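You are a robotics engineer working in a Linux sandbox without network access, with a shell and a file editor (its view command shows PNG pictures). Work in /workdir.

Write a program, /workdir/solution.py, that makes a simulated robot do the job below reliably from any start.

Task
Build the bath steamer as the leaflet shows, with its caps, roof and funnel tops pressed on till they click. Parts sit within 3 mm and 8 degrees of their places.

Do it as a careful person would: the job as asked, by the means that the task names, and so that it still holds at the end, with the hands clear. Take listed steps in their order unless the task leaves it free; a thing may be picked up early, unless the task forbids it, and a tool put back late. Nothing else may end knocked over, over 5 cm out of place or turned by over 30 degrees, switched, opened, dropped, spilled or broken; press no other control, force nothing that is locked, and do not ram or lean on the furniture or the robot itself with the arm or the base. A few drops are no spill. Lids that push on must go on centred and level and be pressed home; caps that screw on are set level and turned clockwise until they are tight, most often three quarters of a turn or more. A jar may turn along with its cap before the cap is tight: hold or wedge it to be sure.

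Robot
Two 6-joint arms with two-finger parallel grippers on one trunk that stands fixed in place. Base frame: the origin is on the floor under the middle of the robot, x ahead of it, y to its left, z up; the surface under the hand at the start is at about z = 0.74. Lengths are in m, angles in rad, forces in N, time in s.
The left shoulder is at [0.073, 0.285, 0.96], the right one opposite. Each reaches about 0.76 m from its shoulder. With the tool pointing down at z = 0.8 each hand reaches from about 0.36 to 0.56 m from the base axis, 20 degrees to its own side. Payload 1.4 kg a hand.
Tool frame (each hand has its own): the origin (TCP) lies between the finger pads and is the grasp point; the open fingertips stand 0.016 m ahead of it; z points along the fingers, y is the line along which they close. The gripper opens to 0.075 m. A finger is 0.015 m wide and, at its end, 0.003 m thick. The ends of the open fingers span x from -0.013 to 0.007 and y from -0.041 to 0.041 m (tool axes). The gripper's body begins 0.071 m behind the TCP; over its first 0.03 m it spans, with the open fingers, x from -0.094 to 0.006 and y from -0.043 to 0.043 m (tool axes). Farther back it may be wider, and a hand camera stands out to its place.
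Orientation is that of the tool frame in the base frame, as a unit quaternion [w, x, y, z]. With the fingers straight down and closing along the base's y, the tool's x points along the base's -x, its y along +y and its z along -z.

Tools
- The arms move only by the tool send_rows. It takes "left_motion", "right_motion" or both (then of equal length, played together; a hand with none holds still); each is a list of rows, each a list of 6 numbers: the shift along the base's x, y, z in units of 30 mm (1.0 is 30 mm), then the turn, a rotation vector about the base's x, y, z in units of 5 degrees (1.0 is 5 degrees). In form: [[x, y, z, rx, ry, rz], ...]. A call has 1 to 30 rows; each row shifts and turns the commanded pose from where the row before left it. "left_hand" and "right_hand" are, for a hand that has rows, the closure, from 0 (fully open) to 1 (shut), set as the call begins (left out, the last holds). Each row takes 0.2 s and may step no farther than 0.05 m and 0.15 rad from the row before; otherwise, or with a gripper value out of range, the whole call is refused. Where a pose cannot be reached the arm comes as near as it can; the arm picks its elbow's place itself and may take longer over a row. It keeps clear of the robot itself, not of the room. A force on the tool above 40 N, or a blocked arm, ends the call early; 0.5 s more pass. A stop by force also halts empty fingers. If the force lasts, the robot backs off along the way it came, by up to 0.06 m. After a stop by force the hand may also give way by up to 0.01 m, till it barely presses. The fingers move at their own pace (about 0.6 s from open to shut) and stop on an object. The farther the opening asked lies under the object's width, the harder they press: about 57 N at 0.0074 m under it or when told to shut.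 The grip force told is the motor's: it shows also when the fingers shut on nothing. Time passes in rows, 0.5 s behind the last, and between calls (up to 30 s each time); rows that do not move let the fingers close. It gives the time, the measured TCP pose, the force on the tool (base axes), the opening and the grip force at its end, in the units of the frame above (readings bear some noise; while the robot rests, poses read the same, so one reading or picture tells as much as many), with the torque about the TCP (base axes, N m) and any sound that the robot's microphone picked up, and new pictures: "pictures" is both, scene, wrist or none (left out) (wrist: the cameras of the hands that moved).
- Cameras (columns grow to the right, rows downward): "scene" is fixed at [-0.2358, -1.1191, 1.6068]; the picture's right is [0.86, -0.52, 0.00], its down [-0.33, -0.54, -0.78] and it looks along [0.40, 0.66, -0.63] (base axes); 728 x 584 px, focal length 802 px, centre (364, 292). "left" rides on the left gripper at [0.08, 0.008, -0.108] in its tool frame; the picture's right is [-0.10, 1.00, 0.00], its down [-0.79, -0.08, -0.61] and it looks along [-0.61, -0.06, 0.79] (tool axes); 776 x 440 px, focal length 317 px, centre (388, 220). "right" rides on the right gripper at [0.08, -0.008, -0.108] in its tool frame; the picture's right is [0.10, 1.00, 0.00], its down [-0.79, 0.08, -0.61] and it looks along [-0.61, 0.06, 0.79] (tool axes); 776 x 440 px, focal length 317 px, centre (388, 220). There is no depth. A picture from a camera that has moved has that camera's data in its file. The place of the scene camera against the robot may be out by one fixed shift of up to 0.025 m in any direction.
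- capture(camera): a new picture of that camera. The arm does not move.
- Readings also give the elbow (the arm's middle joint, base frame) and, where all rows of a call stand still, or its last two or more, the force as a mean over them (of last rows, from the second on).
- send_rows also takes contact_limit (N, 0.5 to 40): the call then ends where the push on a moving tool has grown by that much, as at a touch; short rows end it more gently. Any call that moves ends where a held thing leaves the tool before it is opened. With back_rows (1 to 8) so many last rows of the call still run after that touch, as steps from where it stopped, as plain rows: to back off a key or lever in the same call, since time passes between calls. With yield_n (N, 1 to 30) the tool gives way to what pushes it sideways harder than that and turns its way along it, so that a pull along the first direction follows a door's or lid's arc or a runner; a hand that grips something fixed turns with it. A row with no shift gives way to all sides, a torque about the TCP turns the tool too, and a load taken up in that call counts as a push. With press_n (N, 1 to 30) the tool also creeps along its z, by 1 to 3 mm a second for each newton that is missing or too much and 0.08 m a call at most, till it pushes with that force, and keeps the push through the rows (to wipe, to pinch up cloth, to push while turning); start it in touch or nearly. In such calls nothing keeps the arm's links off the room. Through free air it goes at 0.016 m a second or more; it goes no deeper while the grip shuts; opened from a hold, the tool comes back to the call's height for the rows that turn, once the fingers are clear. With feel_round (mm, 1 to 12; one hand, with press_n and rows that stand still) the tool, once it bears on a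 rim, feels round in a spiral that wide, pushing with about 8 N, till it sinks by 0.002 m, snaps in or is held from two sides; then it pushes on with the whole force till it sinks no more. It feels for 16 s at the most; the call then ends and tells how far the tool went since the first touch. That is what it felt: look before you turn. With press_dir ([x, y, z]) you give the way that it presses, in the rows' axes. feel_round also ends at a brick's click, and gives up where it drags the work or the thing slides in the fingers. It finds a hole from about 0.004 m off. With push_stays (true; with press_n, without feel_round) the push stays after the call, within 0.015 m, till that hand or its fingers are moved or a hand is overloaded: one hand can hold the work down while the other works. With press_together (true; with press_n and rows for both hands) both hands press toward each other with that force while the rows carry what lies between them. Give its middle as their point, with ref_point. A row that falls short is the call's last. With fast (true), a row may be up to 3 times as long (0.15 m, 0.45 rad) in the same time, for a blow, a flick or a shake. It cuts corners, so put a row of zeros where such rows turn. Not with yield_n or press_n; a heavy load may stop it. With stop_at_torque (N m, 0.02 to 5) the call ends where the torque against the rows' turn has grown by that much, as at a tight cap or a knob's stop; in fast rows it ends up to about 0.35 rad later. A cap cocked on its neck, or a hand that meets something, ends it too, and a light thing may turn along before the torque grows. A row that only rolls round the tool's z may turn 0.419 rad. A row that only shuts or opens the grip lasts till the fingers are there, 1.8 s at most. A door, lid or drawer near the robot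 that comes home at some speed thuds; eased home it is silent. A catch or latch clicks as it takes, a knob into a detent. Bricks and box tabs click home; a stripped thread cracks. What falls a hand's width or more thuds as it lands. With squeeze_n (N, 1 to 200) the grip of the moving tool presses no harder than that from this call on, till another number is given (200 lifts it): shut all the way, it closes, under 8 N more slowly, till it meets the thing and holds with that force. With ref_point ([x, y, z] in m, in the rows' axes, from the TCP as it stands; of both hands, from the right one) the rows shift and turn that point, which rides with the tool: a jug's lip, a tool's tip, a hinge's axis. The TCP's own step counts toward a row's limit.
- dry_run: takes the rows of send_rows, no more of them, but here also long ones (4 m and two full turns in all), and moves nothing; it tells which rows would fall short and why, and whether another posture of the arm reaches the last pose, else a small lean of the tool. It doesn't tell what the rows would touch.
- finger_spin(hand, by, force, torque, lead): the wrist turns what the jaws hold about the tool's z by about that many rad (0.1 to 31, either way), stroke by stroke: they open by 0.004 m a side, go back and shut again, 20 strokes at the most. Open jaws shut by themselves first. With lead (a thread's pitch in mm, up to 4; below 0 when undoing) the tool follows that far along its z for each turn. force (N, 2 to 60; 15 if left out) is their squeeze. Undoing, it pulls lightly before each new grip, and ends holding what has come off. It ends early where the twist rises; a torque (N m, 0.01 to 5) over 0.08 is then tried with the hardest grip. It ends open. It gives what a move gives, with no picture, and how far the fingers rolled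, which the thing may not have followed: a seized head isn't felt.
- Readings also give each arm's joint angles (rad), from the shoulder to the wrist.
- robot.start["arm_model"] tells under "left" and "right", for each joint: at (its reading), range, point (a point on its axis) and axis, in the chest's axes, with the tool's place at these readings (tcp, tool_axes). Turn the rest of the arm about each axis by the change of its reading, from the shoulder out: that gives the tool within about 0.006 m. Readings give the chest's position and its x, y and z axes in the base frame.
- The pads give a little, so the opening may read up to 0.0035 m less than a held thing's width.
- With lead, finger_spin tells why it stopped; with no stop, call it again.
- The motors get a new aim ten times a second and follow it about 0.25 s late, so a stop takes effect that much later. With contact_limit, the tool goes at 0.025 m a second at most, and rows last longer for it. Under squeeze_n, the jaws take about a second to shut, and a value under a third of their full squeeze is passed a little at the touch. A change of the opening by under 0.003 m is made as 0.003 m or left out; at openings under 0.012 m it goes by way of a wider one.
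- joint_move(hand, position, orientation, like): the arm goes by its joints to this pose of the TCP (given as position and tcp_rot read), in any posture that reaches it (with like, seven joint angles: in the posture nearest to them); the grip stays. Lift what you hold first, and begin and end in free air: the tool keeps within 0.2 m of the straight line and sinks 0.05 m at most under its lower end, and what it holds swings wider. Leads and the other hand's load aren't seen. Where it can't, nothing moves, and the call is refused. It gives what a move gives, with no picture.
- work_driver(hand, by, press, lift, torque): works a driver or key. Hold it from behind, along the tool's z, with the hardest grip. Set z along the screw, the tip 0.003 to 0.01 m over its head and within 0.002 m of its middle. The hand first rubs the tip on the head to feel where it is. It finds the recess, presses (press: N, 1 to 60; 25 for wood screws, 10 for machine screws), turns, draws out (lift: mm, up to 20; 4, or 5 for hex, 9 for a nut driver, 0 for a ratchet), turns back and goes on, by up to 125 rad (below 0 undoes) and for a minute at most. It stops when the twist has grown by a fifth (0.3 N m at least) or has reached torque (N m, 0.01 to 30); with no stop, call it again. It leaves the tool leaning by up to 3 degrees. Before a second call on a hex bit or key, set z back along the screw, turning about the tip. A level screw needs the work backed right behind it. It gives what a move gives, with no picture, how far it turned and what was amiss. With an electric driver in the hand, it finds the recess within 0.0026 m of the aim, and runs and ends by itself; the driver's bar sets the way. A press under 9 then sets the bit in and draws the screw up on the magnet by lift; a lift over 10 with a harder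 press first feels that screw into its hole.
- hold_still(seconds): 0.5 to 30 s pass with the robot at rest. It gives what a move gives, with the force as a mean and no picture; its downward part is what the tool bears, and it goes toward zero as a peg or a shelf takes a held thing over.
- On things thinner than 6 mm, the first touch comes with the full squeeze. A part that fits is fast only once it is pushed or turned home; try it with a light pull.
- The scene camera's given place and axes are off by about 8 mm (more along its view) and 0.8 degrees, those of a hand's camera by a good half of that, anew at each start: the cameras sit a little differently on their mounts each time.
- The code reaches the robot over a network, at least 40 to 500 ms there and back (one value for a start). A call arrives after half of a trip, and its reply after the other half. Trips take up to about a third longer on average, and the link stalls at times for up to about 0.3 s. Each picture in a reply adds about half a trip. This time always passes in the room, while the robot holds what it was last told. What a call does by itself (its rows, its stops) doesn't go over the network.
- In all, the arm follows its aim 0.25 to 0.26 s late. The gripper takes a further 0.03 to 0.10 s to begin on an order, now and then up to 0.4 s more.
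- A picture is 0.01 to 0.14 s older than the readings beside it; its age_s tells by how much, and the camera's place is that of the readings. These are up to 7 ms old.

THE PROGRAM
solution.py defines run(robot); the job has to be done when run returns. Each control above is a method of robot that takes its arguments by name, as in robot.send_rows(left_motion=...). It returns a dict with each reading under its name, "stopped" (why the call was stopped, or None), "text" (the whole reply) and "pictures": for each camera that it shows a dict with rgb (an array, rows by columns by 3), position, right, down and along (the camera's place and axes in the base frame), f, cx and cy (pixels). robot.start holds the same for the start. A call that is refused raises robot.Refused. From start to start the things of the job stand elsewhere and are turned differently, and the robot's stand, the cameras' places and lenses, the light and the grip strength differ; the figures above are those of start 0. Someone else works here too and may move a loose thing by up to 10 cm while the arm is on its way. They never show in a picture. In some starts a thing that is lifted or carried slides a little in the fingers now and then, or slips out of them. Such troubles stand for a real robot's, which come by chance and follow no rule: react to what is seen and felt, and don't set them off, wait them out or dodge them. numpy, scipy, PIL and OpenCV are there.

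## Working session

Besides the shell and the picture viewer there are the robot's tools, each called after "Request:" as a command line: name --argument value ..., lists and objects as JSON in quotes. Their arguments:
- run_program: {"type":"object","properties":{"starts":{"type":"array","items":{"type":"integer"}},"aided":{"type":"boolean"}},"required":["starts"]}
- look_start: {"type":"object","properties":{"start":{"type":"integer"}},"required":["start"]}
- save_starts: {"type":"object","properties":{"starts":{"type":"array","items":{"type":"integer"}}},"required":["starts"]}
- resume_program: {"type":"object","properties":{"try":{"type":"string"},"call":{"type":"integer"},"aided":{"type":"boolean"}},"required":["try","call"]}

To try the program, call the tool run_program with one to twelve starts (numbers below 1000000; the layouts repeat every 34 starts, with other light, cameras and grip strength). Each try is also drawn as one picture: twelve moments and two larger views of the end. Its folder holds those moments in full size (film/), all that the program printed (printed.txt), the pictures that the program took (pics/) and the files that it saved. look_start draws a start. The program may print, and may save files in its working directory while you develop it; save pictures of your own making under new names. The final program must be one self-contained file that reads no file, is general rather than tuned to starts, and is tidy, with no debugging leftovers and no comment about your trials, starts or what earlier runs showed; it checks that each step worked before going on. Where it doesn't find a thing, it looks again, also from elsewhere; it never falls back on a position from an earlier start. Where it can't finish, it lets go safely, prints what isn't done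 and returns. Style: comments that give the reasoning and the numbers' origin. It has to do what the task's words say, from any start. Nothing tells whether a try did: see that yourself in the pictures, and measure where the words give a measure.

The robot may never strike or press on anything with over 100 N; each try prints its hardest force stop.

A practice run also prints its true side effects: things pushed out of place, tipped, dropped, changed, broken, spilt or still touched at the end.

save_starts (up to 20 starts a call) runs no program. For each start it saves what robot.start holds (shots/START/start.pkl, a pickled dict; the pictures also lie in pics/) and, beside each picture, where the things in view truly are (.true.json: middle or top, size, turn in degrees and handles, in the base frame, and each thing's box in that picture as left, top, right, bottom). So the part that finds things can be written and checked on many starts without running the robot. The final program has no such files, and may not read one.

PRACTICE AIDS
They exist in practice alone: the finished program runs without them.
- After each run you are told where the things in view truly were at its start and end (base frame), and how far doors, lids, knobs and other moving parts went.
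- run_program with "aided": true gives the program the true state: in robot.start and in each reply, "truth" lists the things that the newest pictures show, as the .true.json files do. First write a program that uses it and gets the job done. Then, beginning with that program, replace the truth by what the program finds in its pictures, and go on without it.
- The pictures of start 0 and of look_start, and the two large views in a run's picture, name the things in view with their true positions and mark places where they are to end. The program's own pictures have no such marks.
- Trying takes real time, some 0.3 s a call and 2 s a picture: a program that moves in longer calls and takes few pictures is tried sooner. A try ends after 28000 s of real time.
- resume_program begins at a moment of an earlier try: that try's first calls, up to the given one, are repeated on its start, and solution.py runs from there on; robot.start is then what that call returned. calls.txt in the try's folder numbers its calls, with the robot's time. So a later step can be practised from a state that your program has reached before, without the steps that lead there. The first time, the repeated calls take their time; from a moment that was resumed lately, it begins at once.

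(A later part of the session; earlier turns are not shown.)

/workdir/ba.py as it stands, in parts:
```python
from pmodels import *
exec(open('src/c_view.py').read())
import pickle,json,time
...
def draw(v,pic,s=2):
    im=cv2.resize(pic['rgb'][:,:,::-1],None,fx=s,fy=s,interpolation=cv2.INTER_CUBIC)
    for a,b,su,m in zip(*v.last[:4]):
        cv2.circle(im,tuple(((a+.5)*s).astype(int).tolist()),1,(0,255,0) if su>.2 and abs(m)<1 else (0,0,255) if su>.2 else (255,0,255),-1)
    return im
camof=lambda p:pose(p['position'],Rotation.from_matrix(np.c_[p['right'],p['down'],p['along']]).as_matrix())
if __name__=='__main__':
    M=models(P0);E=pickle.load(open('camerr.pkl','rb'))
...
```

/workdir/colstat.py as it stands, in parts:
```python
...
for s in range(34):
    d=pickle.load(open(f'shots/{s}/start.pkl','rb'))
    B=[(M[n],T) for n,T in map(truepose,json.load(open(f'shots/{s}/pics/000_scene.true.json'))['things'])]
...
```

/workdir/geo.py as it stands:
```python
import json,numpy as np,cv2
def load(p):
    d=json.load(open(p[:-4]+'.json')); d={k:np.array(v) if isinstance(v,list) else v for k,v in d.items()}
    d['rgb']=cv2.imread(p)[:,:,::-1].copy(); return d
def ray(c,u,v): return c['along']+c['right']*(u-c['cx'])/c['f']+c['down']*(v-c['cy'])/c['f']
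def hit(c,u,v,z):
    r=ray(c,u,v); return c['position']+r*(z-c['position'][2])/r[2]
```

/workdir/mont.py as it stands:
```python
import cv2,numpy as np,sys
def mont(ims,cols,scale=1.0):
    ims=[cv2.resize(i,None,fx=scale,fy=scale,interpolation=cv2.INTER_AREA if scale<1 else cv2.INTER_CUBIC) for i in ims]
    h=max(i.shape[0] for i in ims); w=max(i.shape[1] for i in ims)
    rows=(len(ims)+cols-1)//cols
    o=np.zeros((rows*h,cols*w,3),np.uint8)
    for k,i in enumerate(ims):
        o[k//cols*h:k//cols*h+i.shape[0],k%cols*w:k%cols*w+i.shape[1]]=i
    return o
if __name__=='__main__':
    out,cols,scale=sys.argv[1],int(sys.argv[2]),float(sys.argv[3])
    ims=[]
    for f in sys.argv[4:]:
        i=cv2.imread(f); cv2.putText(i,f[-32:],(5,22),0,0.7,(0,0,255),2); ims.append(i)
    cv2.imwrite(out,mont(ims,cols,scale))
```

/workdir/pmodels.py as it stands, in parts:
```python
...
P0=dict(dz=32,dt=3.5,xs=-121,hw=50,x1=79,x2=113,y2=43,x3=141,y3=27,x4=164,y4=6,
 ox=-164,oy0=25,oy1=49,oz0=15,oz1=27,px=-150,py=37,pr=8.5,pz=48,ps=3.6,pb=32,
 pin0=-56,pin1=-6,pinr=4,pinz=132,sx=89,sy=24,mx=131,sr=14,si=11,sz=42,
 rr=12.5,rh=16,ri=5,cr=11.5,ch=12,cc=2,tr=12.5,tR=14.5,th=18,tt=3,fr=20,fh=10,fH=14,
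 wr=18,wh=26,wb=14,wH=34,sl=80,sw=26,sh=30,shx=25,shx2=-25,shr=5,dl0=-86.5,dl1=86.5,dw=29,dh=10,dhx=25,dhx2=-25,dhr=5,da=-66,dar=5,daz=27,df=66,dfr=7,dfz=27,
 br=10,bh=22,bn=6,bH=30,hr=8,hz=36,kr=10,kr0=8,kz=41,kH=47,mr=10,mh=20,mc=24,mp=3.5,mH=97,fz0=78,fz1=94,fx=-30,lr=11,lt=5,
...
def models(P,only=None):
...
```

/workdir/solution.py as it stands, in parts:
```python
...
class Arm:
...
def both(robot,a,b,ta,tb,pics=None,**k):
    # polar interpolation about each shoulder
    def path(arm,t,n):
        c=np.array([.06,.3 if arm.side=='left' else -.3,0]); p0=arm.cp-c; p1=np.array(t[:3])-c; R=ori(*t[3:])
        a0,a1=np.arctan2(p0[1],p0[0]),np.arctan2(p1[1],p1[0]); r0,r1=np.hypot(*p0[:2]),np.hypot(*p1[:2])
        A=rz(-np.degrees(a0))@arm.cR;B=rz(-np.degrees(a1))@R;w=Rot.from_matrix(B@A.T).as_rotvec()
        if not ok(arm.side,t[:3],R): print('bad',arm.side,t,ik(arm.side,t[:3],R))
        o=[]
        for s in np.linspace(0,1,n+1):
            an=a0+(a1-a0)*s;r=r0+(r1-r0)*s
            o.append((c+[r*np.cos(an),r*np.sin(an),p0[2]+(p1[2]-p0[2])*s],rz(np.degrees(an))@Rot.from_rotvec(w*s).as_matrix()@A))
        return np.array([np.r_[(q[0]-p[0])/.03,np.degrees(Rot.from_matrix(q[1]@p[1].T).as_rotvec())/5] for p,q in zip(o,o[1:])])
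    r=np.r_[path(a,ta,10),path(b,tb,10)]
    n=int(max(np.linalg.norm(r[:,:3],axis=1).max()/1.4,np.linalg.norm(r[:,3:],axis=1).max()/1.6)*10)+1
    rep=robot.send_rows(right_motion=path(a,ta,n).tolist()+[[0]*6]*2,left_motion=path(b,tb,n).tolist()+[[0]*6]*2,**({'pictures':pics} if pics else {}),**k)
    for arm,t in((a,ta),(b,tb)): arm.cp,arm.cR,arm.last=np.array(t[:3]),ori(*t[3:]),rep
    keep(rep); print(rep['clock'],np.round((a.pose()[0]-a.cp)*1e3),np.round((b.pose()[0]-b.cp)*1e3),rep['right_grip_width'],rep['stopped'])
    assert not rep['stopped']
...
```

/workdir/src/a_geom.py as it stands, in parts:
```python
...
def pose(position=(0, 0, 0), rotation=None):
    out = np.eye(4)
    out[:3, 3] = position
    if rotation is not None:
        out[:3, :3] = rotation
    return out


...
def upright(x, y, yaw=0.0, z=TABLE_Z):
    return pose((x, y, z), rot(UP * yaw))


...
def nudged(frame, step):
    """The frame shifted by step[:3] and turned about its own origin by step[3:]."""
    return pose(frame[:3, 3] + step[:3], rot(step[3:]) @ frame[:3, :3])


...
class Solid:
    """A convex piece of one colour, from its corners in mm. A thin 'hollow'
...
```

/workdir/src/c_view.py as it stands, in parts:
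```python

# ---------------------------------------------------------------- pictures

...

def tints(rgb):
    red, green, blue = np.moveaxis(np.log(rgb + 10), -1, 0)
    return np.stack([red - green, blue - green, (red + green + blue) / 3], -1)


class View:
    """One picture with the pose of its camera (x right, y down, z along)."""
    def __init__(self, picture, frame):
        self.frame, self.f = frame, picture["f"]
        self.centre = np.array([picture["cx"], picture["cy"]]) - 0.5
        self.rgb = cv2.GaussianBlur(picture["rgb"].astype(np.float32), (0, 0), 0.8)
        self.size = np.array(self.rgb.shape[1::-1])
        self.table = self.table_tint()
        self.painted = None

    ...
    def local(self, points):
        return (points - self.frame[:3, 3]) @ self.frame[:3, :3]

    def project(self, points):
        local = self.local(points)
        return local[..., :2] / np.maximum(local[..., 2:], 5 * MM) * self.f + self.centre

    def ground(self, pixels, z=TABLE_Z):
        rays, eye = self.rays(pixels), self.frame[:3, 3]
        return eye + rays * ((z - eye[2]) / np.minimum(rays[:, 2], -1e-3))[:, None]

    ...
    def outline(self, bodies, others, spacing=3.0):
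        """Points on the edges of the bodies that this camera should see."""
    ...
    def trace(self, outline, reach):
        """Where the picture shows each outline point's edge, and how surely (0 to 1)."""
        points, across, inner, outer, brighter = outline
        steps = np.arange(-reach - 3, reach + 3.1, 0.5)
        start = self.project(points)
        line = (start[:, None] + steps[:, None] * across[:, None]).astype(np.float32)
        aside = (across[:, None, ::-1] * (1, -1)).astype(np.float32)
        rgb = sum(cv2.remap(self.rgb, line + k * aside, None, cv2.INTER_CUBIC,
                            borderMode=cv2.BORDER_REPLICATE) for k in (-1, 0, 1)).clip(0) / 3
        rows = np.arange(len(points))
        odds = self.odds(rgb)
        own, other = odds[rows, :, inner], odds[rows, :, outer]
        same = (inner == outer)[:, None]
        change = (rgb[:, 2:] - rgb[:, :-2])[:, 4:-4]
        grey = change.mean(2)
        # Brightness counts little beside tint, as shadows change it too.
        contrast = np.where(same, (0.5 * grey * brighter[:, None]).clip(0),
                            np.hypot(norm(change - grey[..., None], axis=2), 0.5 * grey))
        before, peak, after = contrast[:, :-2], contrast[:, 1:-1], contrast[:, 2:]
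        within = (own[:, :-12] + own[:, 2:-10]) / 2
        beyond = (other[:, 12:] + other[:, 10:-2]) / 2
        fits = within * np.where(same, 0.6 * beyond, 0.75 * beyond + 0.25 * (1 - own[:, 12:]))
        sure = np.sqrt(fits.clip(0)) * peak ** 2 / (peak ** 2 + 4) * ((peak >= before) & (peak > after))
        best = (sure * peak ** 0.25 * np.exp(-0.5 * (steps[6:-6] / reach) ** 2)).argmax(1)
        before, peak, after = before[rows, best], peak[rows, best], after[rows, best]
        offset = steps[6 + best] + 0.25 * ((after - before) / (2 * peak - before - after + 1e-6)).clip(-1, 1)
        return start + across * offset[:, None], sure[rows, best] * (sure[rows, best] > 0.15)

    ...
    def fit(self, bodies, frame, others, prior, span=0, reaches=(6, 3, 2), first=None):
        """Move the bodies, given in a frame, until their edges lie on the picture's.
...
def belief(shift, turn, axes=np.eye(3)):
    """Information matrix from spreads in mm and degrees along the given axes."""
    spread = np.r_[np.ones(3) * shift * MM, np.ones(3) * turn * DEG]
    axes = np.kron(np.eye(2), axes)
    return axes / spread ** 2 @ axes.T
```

```bash
cd /workdir; cat > ba2.py <<'E'
from ba import *
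import sys,os
from scipy import sparse
from scipy.sparse.linalg import spsolve
def bundle(V,Ws,P,iters,free,fing=fingers,lens=True,fixed=()):
    "V: views with 'w' index in Ws (list of list of [name,T])"
    for it,reach in enumerate(iters):
        M=models(P); dM={}
        for k in free:
            M2=models({**P,k:P[k]+.01})
            dM[k]={n:[(b.corners-a.corners)/.01 for a,b in zip(M[n],M2[n])] for n in M if any(abs(b.corners-a.corners).max()>1e-9 for a,b in zip(M[n],M2[n]))}
        cams=sorted({(v['w'],v['c']) for v in V}); o_obj=np.cumsum([len(free)]+[4*len(W) for W in Ws]); o_cam=o_obj[-1]; o_x=o_cam+6*len(V); N=o_x+3*len(cams)
        Js=[];rs=[];ws=[]
        for vi,d in enumerate(V):
            W=Ws[d['w']]
            if 'v' not in d: d['v']=View(d['p'],d['C'])
            v=d['v']; v.frame=d['C']; B=[(M[n],T) for n,T in W]
            ol=v.outline(B,[(a,d['C']@d['ct']@b) for a,b in fing(d['r'][d['c']+'_grip_width'],d['c'])]); seen,sure=v.trace(ol,reach); pts,ac=ol[:2]
            miss=((seen-v.project(pts))*ac).sum(1); lo=v.local(pts); v.last=(v.project(pts),seen,sure,miss)
            pull=(np.c_[ac,-(ac*lo[:,:2]).sum(1)/lo[:,2]]*v.f/lo[:,2:])@v.frame[:3,:3].T
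            J=np.zeros((len(pts),N)); J[:,o_cam+6*vi:o_cam+6*vi+6]=-np.c_[pull,np.cross(pts-v.frame[:3,3],pull)]
            k=0
            for bi,(n,T) in enumerate(W):
                for si in range(len(M[n])):
                    m=np.flatnonzero(v.found[:,5]==k); k+=1
                    if not len(m): continue
                    o=o_obj[d['w']]+4*bi; cr=np.cross(pts[m]-T[:3,3],pull[m])
                    J[m,o:o+2]=pull[m,:2]; J[m,o+2]=cr[:,2]
                    if n=='wheel': J[m,o+3]=cr@T[:3,1]
                    i,j,sh=v.found[m,6].astype(int),v.found[m,7].astype(int),v.found[m,8:9]
                    for pi,pk in enumerate(free):
                        if n in dM[pk]: dc=dM[pk][n][si]; J[m,pi]=((dc[i]*sh+dc[j]*(1-sh))@T[:3,:3].T*pull[m]).sum(1)
            o=o_x+3*cams.index((d['w'],d['c'])); xy=lo[:,:2]/lo[:,2:]
            g=lambda s:cv2.remap(v.rgb.mean(2),(seen+s*ac).astype('f4')[None],None,cv2.INTER_LINEAR)[0]+1
            J[:,o]=(xy*ac).sum(1)*v.f*.01; J[:,o+1]=J[:,o]*(xy**2).sum(1); J[:,o+2]=np.log(g(-2.5)/g(2.5)).clip(-1,1)
            Js.append(sparse.csr_matrix(J));rs.append(miss);ws.append(sure)
        J=sparse.vstack(Js);r=np.concatenate(rs);su=np.concatenate(ws)
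        pr=np.r_[np.full(len(free),1/2.**2),np.tile([1/.002**2,1/.002**2,1/.05**2,1/.1**2],(o_cam-len(free))//4),np.tile([1/.01**2]*3+[1/.05**2]*3,len(V)),np.tile([1,1,1] if lens else [1e9,1e9,1],len(cams))]
        x=np.zeros(N)
        for sl in np.geomspace(reach,.5,6):
            w=su/(1+((r-J@x)/sl)**2); A=(J.T@sparse.diags(w)@J).toarray()+np.diag(pr); x=np.linalg.solve(A,J.T@(w*r))
        print(it,len(r),'med',np.median(abs(r[su>.2])).round(3),np.median(abs((r-J@x)[su>.2])).round(3),'f% k1% bias',cams,x[o_x:].round(2).tolist())
        for pi,k in enumerate(free): P[k]+=x[pi]
        for wi,W in enumerate(Ws):
            for bi,b in enumerate(W):
                e=x[o_obj[wi]+4*bi:][:4]; b[1]=nudged(b[1],np.r_[e[:2],0,0,0,e[2]])@pose(rotation=rot([0,e[3],0]))
        for vi,d in enumerate(V): d['C']=nudged(d['C'],x[o_cam+6*vi:][:6])
    sd=np.sqrt(np.diag(inv(A)))
    print(' '.join(f'{k}={P[k]:.1f}'+('?' if sd[i]>.5 else '') for i,k in enumerate(free)))
if __name__=='__main__':
    V,W=pickle.load(open('ba0.pkl','rb')); W=[list(w) for w in W]
    v=View(V[0]['p'],V[0]['C'])
    W+=[['cap',upright(.570,-.131)],['roof',upright(.261,-.131)]]+[['top',upright(*g[:2])] for g in v.ground([(228,43),(209,211)],.752)]
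    for d in V:d['w']=0
    P=dict(P0); free=[k for k in P if k not in('slot','sl','x4','wt')]
    bundle(V,[W],P,(8,8,6,5,4,3,3),free)
    ims=[draw(d['v'],d['p'])[:560,250:1250] for d in V]
    for d in V: del d['v']
    pickle.dump((V,[W],P),open('ba1.pkl','wb'))
    cv2.imwrite('v/a.png',mont([ims[i][::-1,::-1] for i in(3,7,15,24,9,18,29,22)],2,.95))
E
time python3 ba2.py
```

```text
0 30113 med 0.839 0.197 f% k1% bias [(0, 'left'), (0, 'right')] [-0.12, -0.01, 0.24, 0.06, 0.0, 0.4]
1 29638 med 0.234 0.161 f% k1% bias [(0, 'left'), (0, 'right')] [-0.05, 0.01, 0.24, 0.02, -0.01, 0.41]
2 29803 med 0.198 0.158 f% k1% bias [(0, 'left'), (0, 'right')] [-0.03, 0.03, 0.26, 0.02, -0.0, 0.41]
3 29964 med 0.196 0.154 f% k1% bias [(0, 'left'), (0, 'right')] [-0.05, 0.03, 0.29, 0.01, -0.01, 0.46]
4 29740 med 0.195 0.147 f% k1% bias [(0, 'left'), (0, 'right')] [-0.04, 0.04, 0.29, 0.01, -0.01, 0.48]
5 29339 med 0.188 0.143 f% k1% bias [(0, 'left'), (0, 'right')] [-0.06, 0.03, 0.31, 0.01, -0.01, 0.5]
6 29450 med 0.193 0.144 f% k1% bias [(0, 'left'), (0, 'right')] [-0.05, 0.02, 0.31, 0.01, -0.0, 0.49]
dz=36.1 dt=5.3 xs=-118.9 hw=50.0 x1=76.8 x2=111.6 y2=43.1 x3=141.1 y3=27.5 y4=6.4 ox=-164.6 oy0=26.5 oy1=49.8 oz0=18.1 oz1=30.5 px=-152.1 py=38.1 pr=8.0 pz=53.0 ps=3.6 pb=30.7 pin0=-53.7 pin1=-3.5 pinr=4.0 pinz=133.1 sx=91.9 sy=23.1 mx=133.1 sr=13.7 si=10.8 sz=45.2 rr=12.4 rh=15.7 ri=5.1 cr=11.2 ch=11.4 cc=1.8 tr=12.5 tR=14.5 th=15.9 tt=2.8 fr=20.9 fh=8.8 fH=14.0? wr=17.9 wh=27.8 wb=14.0 wH=34.3 sw=26.0 sh=29.5 shx=24.8 shx2=-25.2 shr=4.5 dl0=-85.0? dl1=88.2? dw=29.0 dh=8.7 dhx=23.1? dhx2=-27.0? dhr=4.8 da=-65.1? dar=6.1 daz=27.0 df=65.2? dfr=7.8 dfz=18.9? br=9.8 bh=23.4 bn=6.2 bH=29.7 hr=8.4 hz=35.4 kr=9.4 kr0=7.7 kz=40.5 kH=46.5 mr=9.8 mh=24.1 mc=28.1 mp=3.1 mH=96.4 fz0=73.4 fz1=92.8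 fx=-31.8? lr=10.8 lt=5.0 wR=27.5 wy=20.0 wd=18.8 wdy=22.1 hub=4.3 huby=28.9 axr=2.8 axy=44.8
real	1m15.006s
user	1m26.566s
sys	0m0.944s
```

View /workdir/v/a.png

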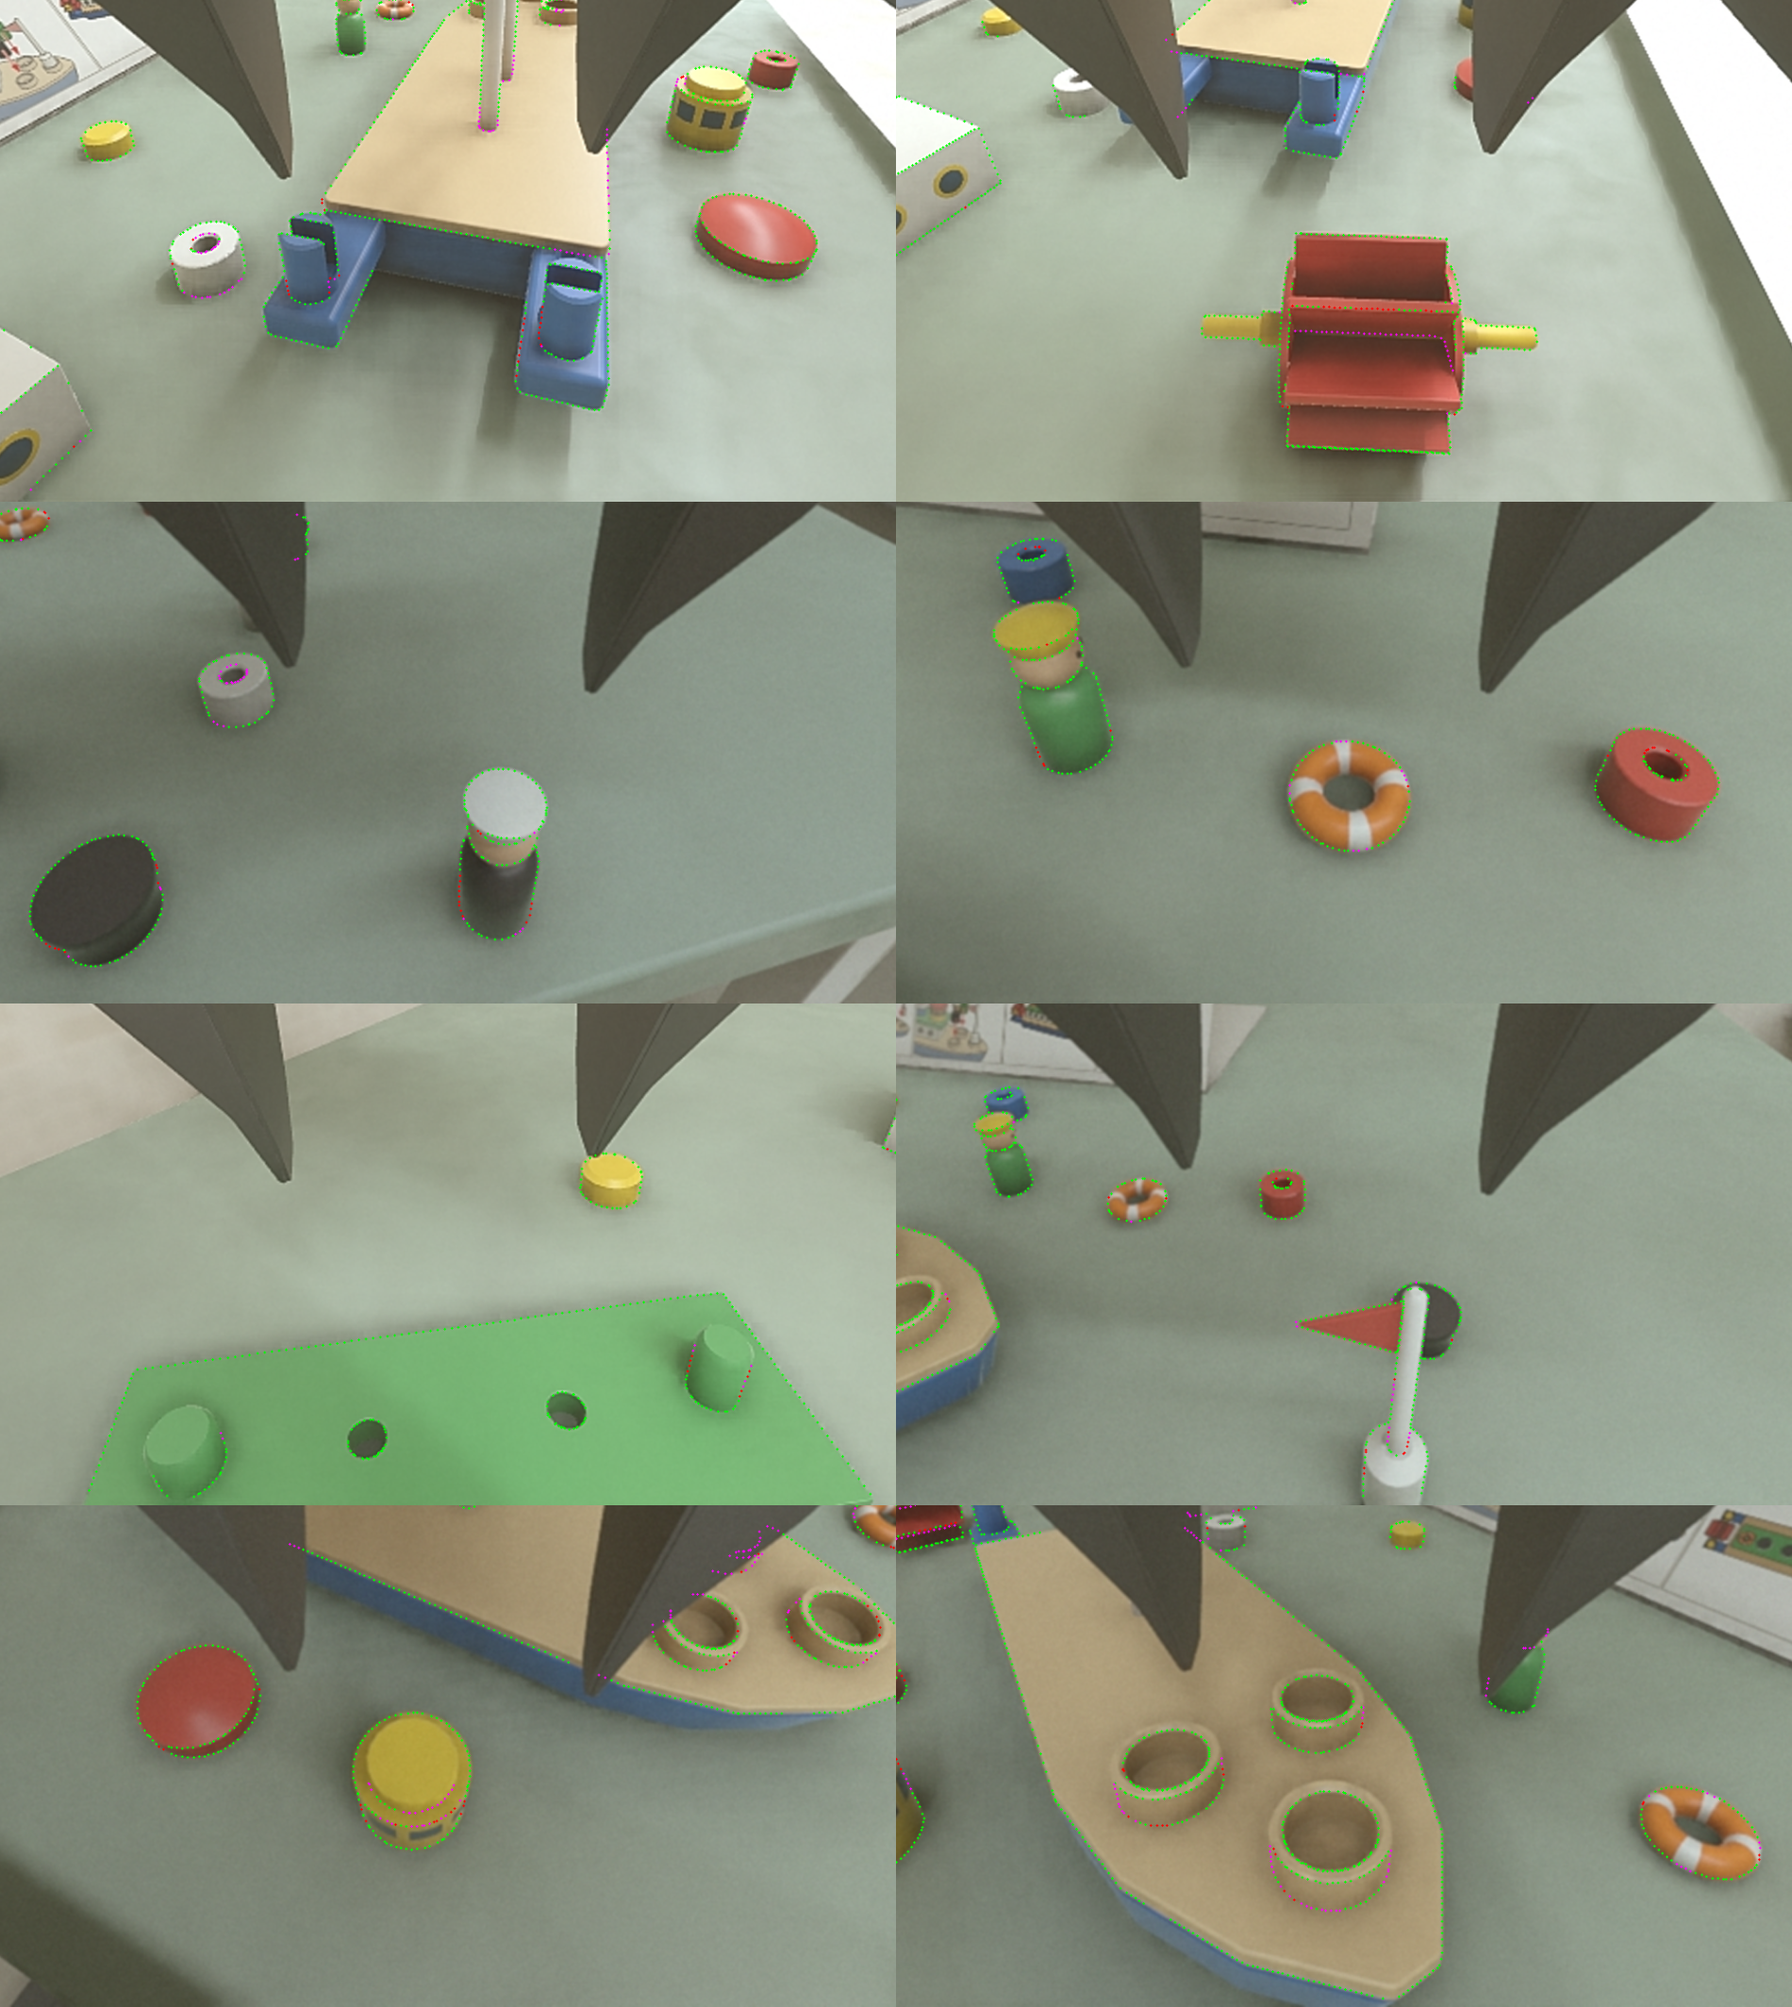

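```bash
cd /workdir; python3 - <<'E'
s=open('src/c_view.py').read()
s=s.replace('''        self.rgb = cv2.GaussianBlur(picture["rgb"].astype(np.float32), (0, 0), 0.8)
''','''        # A lens blurs in linear light, so only there does an edge stay in its place.
        self.light = cv2.GaussianBlur((picture["rgb"].astype(np.float32) / 255) ** GAMMA, (0, 0), 0.8)
        self.rgb = 255 * self.light ** (1 / GAMMA)
''')
s=s.replace('''        rgb = sum(cv2.remap(self.rgb, line + k * aside, None, cv2.INTER_CUBIC,
                            borderMode=cv2.BORDER_REPLICATE) for k in (-1, 0, 1)).clip(0) / 3
''','''        light = sum(cv2.remap(self.light, line + k * aside, None, cv2.INTER_CUBIC,
                              borderMode=cv2.BORDER_REPLICATE) for k in (-1, 0, 1)).clip(0.003) / 3
        rgb = 255 * light ** (1 / GAMMA)
''')
s=s.replace("change = (rgb[:, 2:] - rgb[:, :-2])[:, 4:-4]","change = (light[:, 2:] - light[:, :-2])[:, 4:-4]")
s=s.replace('''        sure = np.sqrt(fits.clip(0)) * peak ** 2 / (peak ** 2 + 4) * ((peak >= before) & (peak > after))
        best = (sure * peak ** 0.25 *''','''        levels = peak * (rgb.mean(2) / light.mean(2))[:, 6:-6] / GAMMA
        sure = np.sqrt(fits.clip(0)) * levels ** 2 / (levels ** 2 + 4) * ((peak >= before) & (peak > after))
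        best = (sure * levels ** 0.25 *''').replace("- after + 1e-6","- after + 1e-9")
s=s.replace("def tints(rgb)","GAMMA = 2.2\n\n\ndef tints(rgb)").replace("# GREY\n\n\nGAMMA","# GREY\nGAMMA")
open('src/c_view.py','w').write(s)
E
cat > fba.py <<'E'
from ba import *
from geo import load
import glob
MOUNT={c:pose((.0798,s*.0078,-.1077),Rotation.from_matrix([[-s*.0972,-.7871,-.6091],[.9953,-s*.077,-s*.0594],[0,-.612,.7909]]).as_matrix()) for c,s in(('left',1),('right',-1))}
# x, outward, z
Vx=dict(t1=(2,0,16),t2=(-6,0,16),t3=(2,2,16),t4=(-6,2,16),n1=(5,0,12),n3=(5,3,12),k1=(7,0,-8),k2=(-22,0,-8),k3=(7,9,-8),k4=(-22,6,-8),
 b1=(13,0,-68),b2=(-62,0,-68),b3=(12,20,-68),b4=(-62,18,-68),b5=(11,19.5,-60),
 a3=(10,18,-45),a5=(13,22,-70),a1=(13,0,-70))
keys=list(Vx); X=np.array([Vx[k] for k in keys],float)
tip='t1 t2 t3 t4 n1 n3 k1 k2 k3 k4'.split(); B='k1 k2 k3 k4 b1 b2 b3 b4 b5'.split(); A='k1 k2 k3 k4 a1 b2 b4 a3 a5'.split()
IDX=[[keys.index(k) for k in l] for l in(tip,A,tip,B)]
def fbodies(X,w,c):
    s=1 if c=='left' else -1
    return [([Solid(X[i]*[1,s*k,1],GREY)],pose((0,s*k*w/2,0))) for i,k in zip(IDX,(1,1,-1,-1))]
def rest(w,c):
    s=1 if c=='left' else -1
    return [([Solid(box((-94,8),(-45,45),(-110,-76)),GREY)],pose()),([Solid(box((-20,15),(-s*42,s*24),(-90,-66)),GREY)],pose((0,s*w/2,0))),([Solid(box((-40,10),(0,-s*22),(-90,-68.5)),GREY)],pose((0,-s*w/2,0)))]
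if __name__=='__main__':
    D=[];G={}
    for s in range(34):
        d=pickle.load(open(f'shots/{s}/start.pkl','rb'))
        for c in MOUNT: D.append(((s,c),d['pictures'][c],.075))
    for s in(0,26,29):
        for c in MOUNT:
            for f,w in zip(sorted(glob.glob(f'runs/007_start{s}/pics/*{c}.png'))[1:5],(.053,.0341,.019,0)): D.append(((s,c),load(f),w))
    VS=[]
    for g,p,w in D:
        v=View(p,camof(p)); v.frame=MOUNT[g[1]]; VS.append(v)
        if g not in G:
            f=v.fit(fbodies(X,w,g[1]),pose(),[],belief(3,.3),24,(8,5)); G[g]=inv(f.frame)@v.frame; v.painted=None
        del v.rgb
    gs=list(G); X0=X.copy()
    for reach in (8,6,5,4,3,3,2,2):
        N=X.size+6*len(gs); Js=[];rs=[];ws=[]
        for (g,p,w),v in zip(D,VS):
            v.frame=G[g]; ol=v.outline(fbodies(X,w,g[1]),rest(w,g[1])); seen,sure=v.trace(ol,reach); pts,ac=ol[:2]
            miss=((seen-v.project(pts))*ac).sum(1); lo=v.local(pts); v.last=(v.project(pts),seen,sure,miss)
            pull=(np.c_[ac,-(ac*lo[:,:2]).sum(1)/lo[:,2]]*v.f/lo[:,2:])@v.frame[:3,:3].T
            J=np.zeros((len(pts),N)); o=X.size+6*gs.index(g); J[:,o:o+6]=-np.c_[pull,np.cross(pts-v.frame[:3,3],pull)]
            for m,f in enumerate(v.found):
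                si=int(f[5]); sg=np.array([1,(1 if g[1]=='left' else -1)*(1 if si<2 else -1),1])*MM
                for k,sh in((int(f[6]),f[8]),(int(f[7]),1-f[8])): J[m,3*IDX[si][k]:3*IDX[si][k]+3]+=pull[m]*sg*sh
            Js.append(J);rs.append(miss);ws.append(sure*(1 if w>.07 else 3))
        J=np.concatenate(Js);r=np.concatenate(rs);su=np.concatenate(ws)
        px=np.full(X.shape,1/3.**2); px[X0[:,1]==0,1]=1e4
        pr=np.r_[px.ravel(),np.tile([1/.0027**2]*3+[1/.005**2]*3,len(gs))]; x0=np.r_[(X-X0).ravel(),np.concatenate([gap(G[g],MOUNT[g[1]]) for g in gs])]
        x=np.zeros(N)
        for sl in np.geomspace(reach,.5,5):
            w=su/(1+((r-J@x)/sl)**2); x=np.linalg.solve(J.T*w@J+np.diag(pr),J.T@(w*r)-pr*x0)
        print(np.median(abs(r[su>.2])),np.median(abs(r-J@x)[su>.2]))
        X+=x[:X.size].reshape(-1,3)
        for i,g in enumerate(gs): G[g]=nudged(G[g],x[X.size+6*i:][:6])
    print({k:tuple(x.round(1).tolist()) for k,x in zip(keys,X)})
    for c in MOUNT:
        e=np.array([gap(G[g],MOUNT[c]) for g in gs if g[1]==c])*np.r_[[1e3]*3,[57.3]*3]; print(c,e.mean(0),e.std(0).round(2).tolist(),e[0])
    pickle.dump((X,G),open('fba.pkl','wb'))
    cv2.imwrite('v/a.png',mont([draw(VS[i],D[i][1])[300:,200:1400] for i in(0,3,69,75)],2,.8))
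E
time python3 fba.py
```

```text
1.3261328264952565 0.2606678012924659
0.5337946945486818 0.22747739773861878
0.23582131103969822 0.2008235270986109
0.2140291186336971 0.17219325308120323
0.1731082060457203 0.16940158000388722
0.1745572879455102 0.16593800060757513
0.25420815754027515 0.16621290250866008
0.16872854584013408 0.1639816813316019
{'t1': (-4.7, -0.0, 15.4), 't2': (-5.2, 0.0, 15.3), 't3': (2.0, 2.0, 16.0), 't4': (-6.0, 2.0, 16.0), 'n1': (9.5, 0.0, 15.6), 'n3': (7.5, 2.7, 10.1), 'k1': (-15.8, 0.0, 3.3), 'k2': (-23.7, -0.0, -8.1), 'k3': (8.1, 6.7, -14.2), 'k4': (-22.0, 6.0, -8.0), 'b1': (14.1, 0.0, -68.1), 'b2': (-62.0, 0.0, -68.1), 'b3': (7.7, 24.3, -62.2), 'b4': (-62.1, 18.3, -66.7), 'b5': (8.7, 23.3, -54.9), 'a3': (7.8, 22.0, -50.7), 'a5': (5.5, 24.2, -68.7), 'a1': (9.1, 0.0, -71.6)}
left [ 0.6  0.4  0.4 -0.1  0.   0.1] [3.62, 2.57, 4.51, 0.22, 0.21, 0.14] [ 1.   3.3  1.7 -0.1 -0.  -0.2]
right [ 0.4  1.3 -0.7  0.2 -0.  -0.2] [3.77, 3.08, 4.69, 0.28, 0.2, 0.15] [ 1.3  3.3 -3.6 -0.1 -0.  -0.2]
real	0m33.109s
user	0m36.656s
sys	0m2.893s
```

View /workdir/v/a.png

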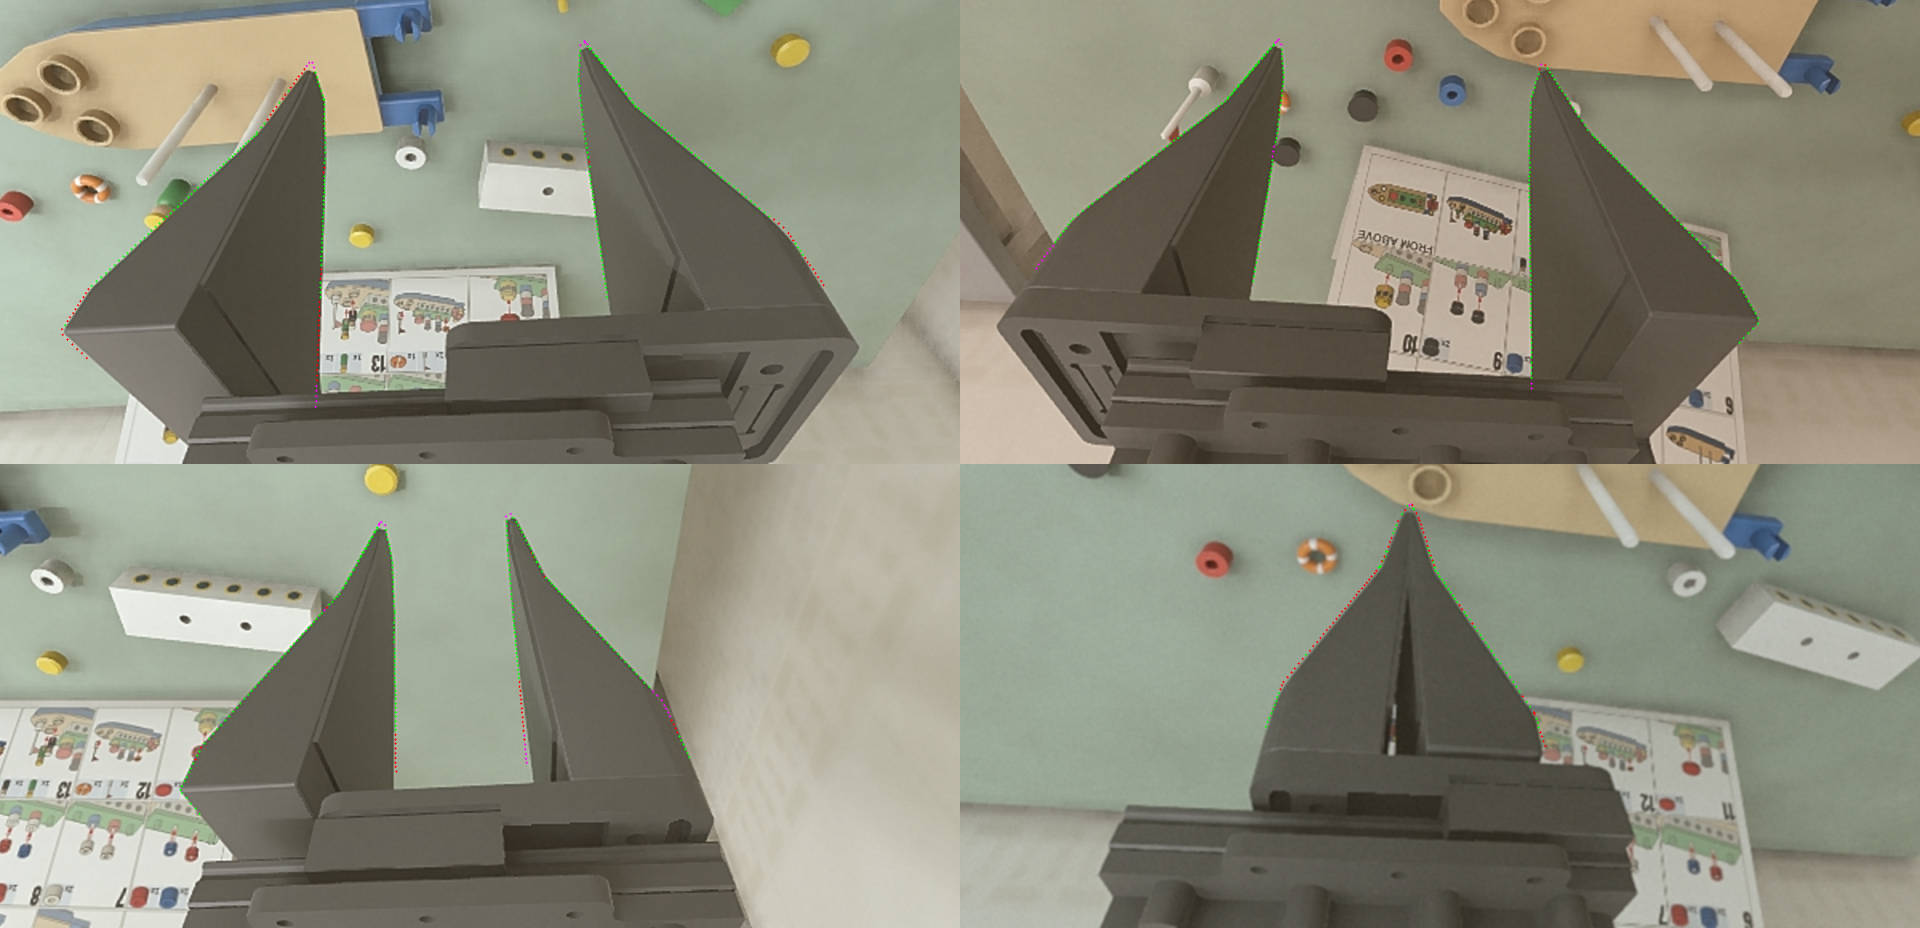

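```bash
cd /workdir; python3 - <<'E'
s=open('fba.py').read()
a=s.index('Vx=dict'); b=s.index('IDX=')
s=s[:a]+'''Vx=dict(t1=(3,0,15.5),t2=(-7,0,15),t3=(3,1.6,15.5),t4=(-7,1.6,15),n1=(5,0,11),n3=(5,3,11),k1=(8,.6,-14),k2=(-27,.6,-14),k3=(8,6.7,-14),k4=(-27,5,-14),
 b1=(12,1.7,-66),b2=(-61,1.7,-66),b3=(9,23,-64),b4=(-61,18,-66),b5=(9,22,-56),
 a3=(8,21,-51),a5=(7,23,-69),a1=(12,1.7,-70))
import os
if os.path.exists('fv.pkl'): Vx=pickle.load(open('fv.pkl','rb'))
keys=list(Vx); X=np.array([Vx[k] for k in keys],float)
tip='t1 t2 t3 t4 n1 n3 k1 k2 k3 k4'.split(); B='k1 k2 k3 k4 b1 b2 b3 b4 b5'.split(); A='k1 k2 k3 k4 a1 b2 b4 a3 a5'.split()
'''+s[b:]
s=s.replace("px[X0[:,1]==0,1]=1e4","px[:2,1]=1e4; px[[3,4,6,9,10,13,17]]=1e2; px[[0,2],0]=4")
s=s.replace("ws.append(sure*(1 if w>.07 else 3))","ws.append(sure*(1 if w>.07 else 3)*np.where(pts[:,2]>.012,4,1))")
s=s.replace("    pickle.dump((X,G)","    pickle.dump(dict(zip(keys,X)),open('fv.pkl','wb'))\n    pickle.dump((X,G)").replace("belief(3,.3),24,(8,5))","belief(4,.3),30,(14,10,6,4))")
s=s.replace("[draw(VS[i],D[i][1])[300:,200:1400] for i in(0,3,69,75)],2,.8","[draw(VS[i],D[i][1],4)[680:1100,1050:2050] for i in(0,3,69,75)],2,.8")
open('fba.py','w').write(s)
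E
python3 fba.py|tail -4; python3 fba.py | tail -4
```

```text
0.12215323598841799 0.11850021158086332
{'t1': (4.3, 0.0, 15.4), 't2': (-6.9, -0.0, 15.2), 't3': (5.1, 2.5, 15.3), 't4': (-7.0, 1.6, 15.0), 'n1': (5.0, -0.2, 11.0), 'n3': (5.0, 3.0, 11.0), 'k1': (8.0, 0.3, -14.0), 'k2': (-27.1, 0.4, -8.3), 'k3': (5.8, 7.1, -12.8), 'k4': (-27.0, 5.0, -14.0), 'b1': (12.0, 1.7, -66.0), 'b2': (-71.0, 3.7, -56.8), 'b3': (5.1, 25.2, -61.8), 'b4': (-61.0, 18.0, -66.0), 'b5': (6.5, 23.8, -54.7), 'a3': (6.8, 21.9, -50.7), 'a5': (2.5, 25.6, -67.3), 'a1': (12.0, 2.2, -70.0)}
left [-0.7  0.3  0.4 -0.   0.  -0.1] [3.62, 2.51, 4.56, 0.24, 0.24, 0.18] [-0.4  4.   1.2  0.1  0.1 -0.1]
right [-1.   1.3 -0.7  0.1 -0.1 -0.1] [3.77, 2.92, 4.78, 0.3, 0.22, 0.18] [-0.1  3.2 -4.2 -0.2  0.1 -0.1]
0.11165619669656146 0.10966952303328059
{'t1': (4.8, 0.0, 15.6), 't2': (-6.2, -0.0, 15.5), 't3': (5.6, 2.5, 15.2), 't4': (-7.0, 1.6, 15.0), 'n1': (5.0, -0.1, 11.0), 'n3': (5.0, 3.0, 11.0), 'k1': (8.0, 0.3, -14.0), 'k2': (-23.7, 0.3, -4.7), 'k3': (6.2, 7.1, -12.6), 'k4': (-27.0, 5.0, -14.0), 'b1': (12.0, 1.7, -66.0), 'b2': (-70.9, 3.6, -56.9), 'b3': (5.4, 25.2, -61.6), 'b4': (-61.0, 18.0, -66.0), 'b5': (7.0, 23.7, -54.6), 'a3': (6.9, 22.0, -50.4), 'a5': (2.8, 25.6, -67.4), 'a1': (12.0, 2.5, -70.0)}
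left [-0.4  0.3  0.6 -0.   0.  -0.1] [3.62, 2.5, 4.56, 0.24, 0.23, 0.18] [ 0.   3.7  1.4  0.1  0.1 -0.2]
right [-0.7  1.3 -0.5  0.1 -0.  -0.1] [3.77, 2.95, 4.77, 0.3, 0.22, 0.18] [ 0.2  3.1 -4.  -0.3  0.1 -0.1]
```

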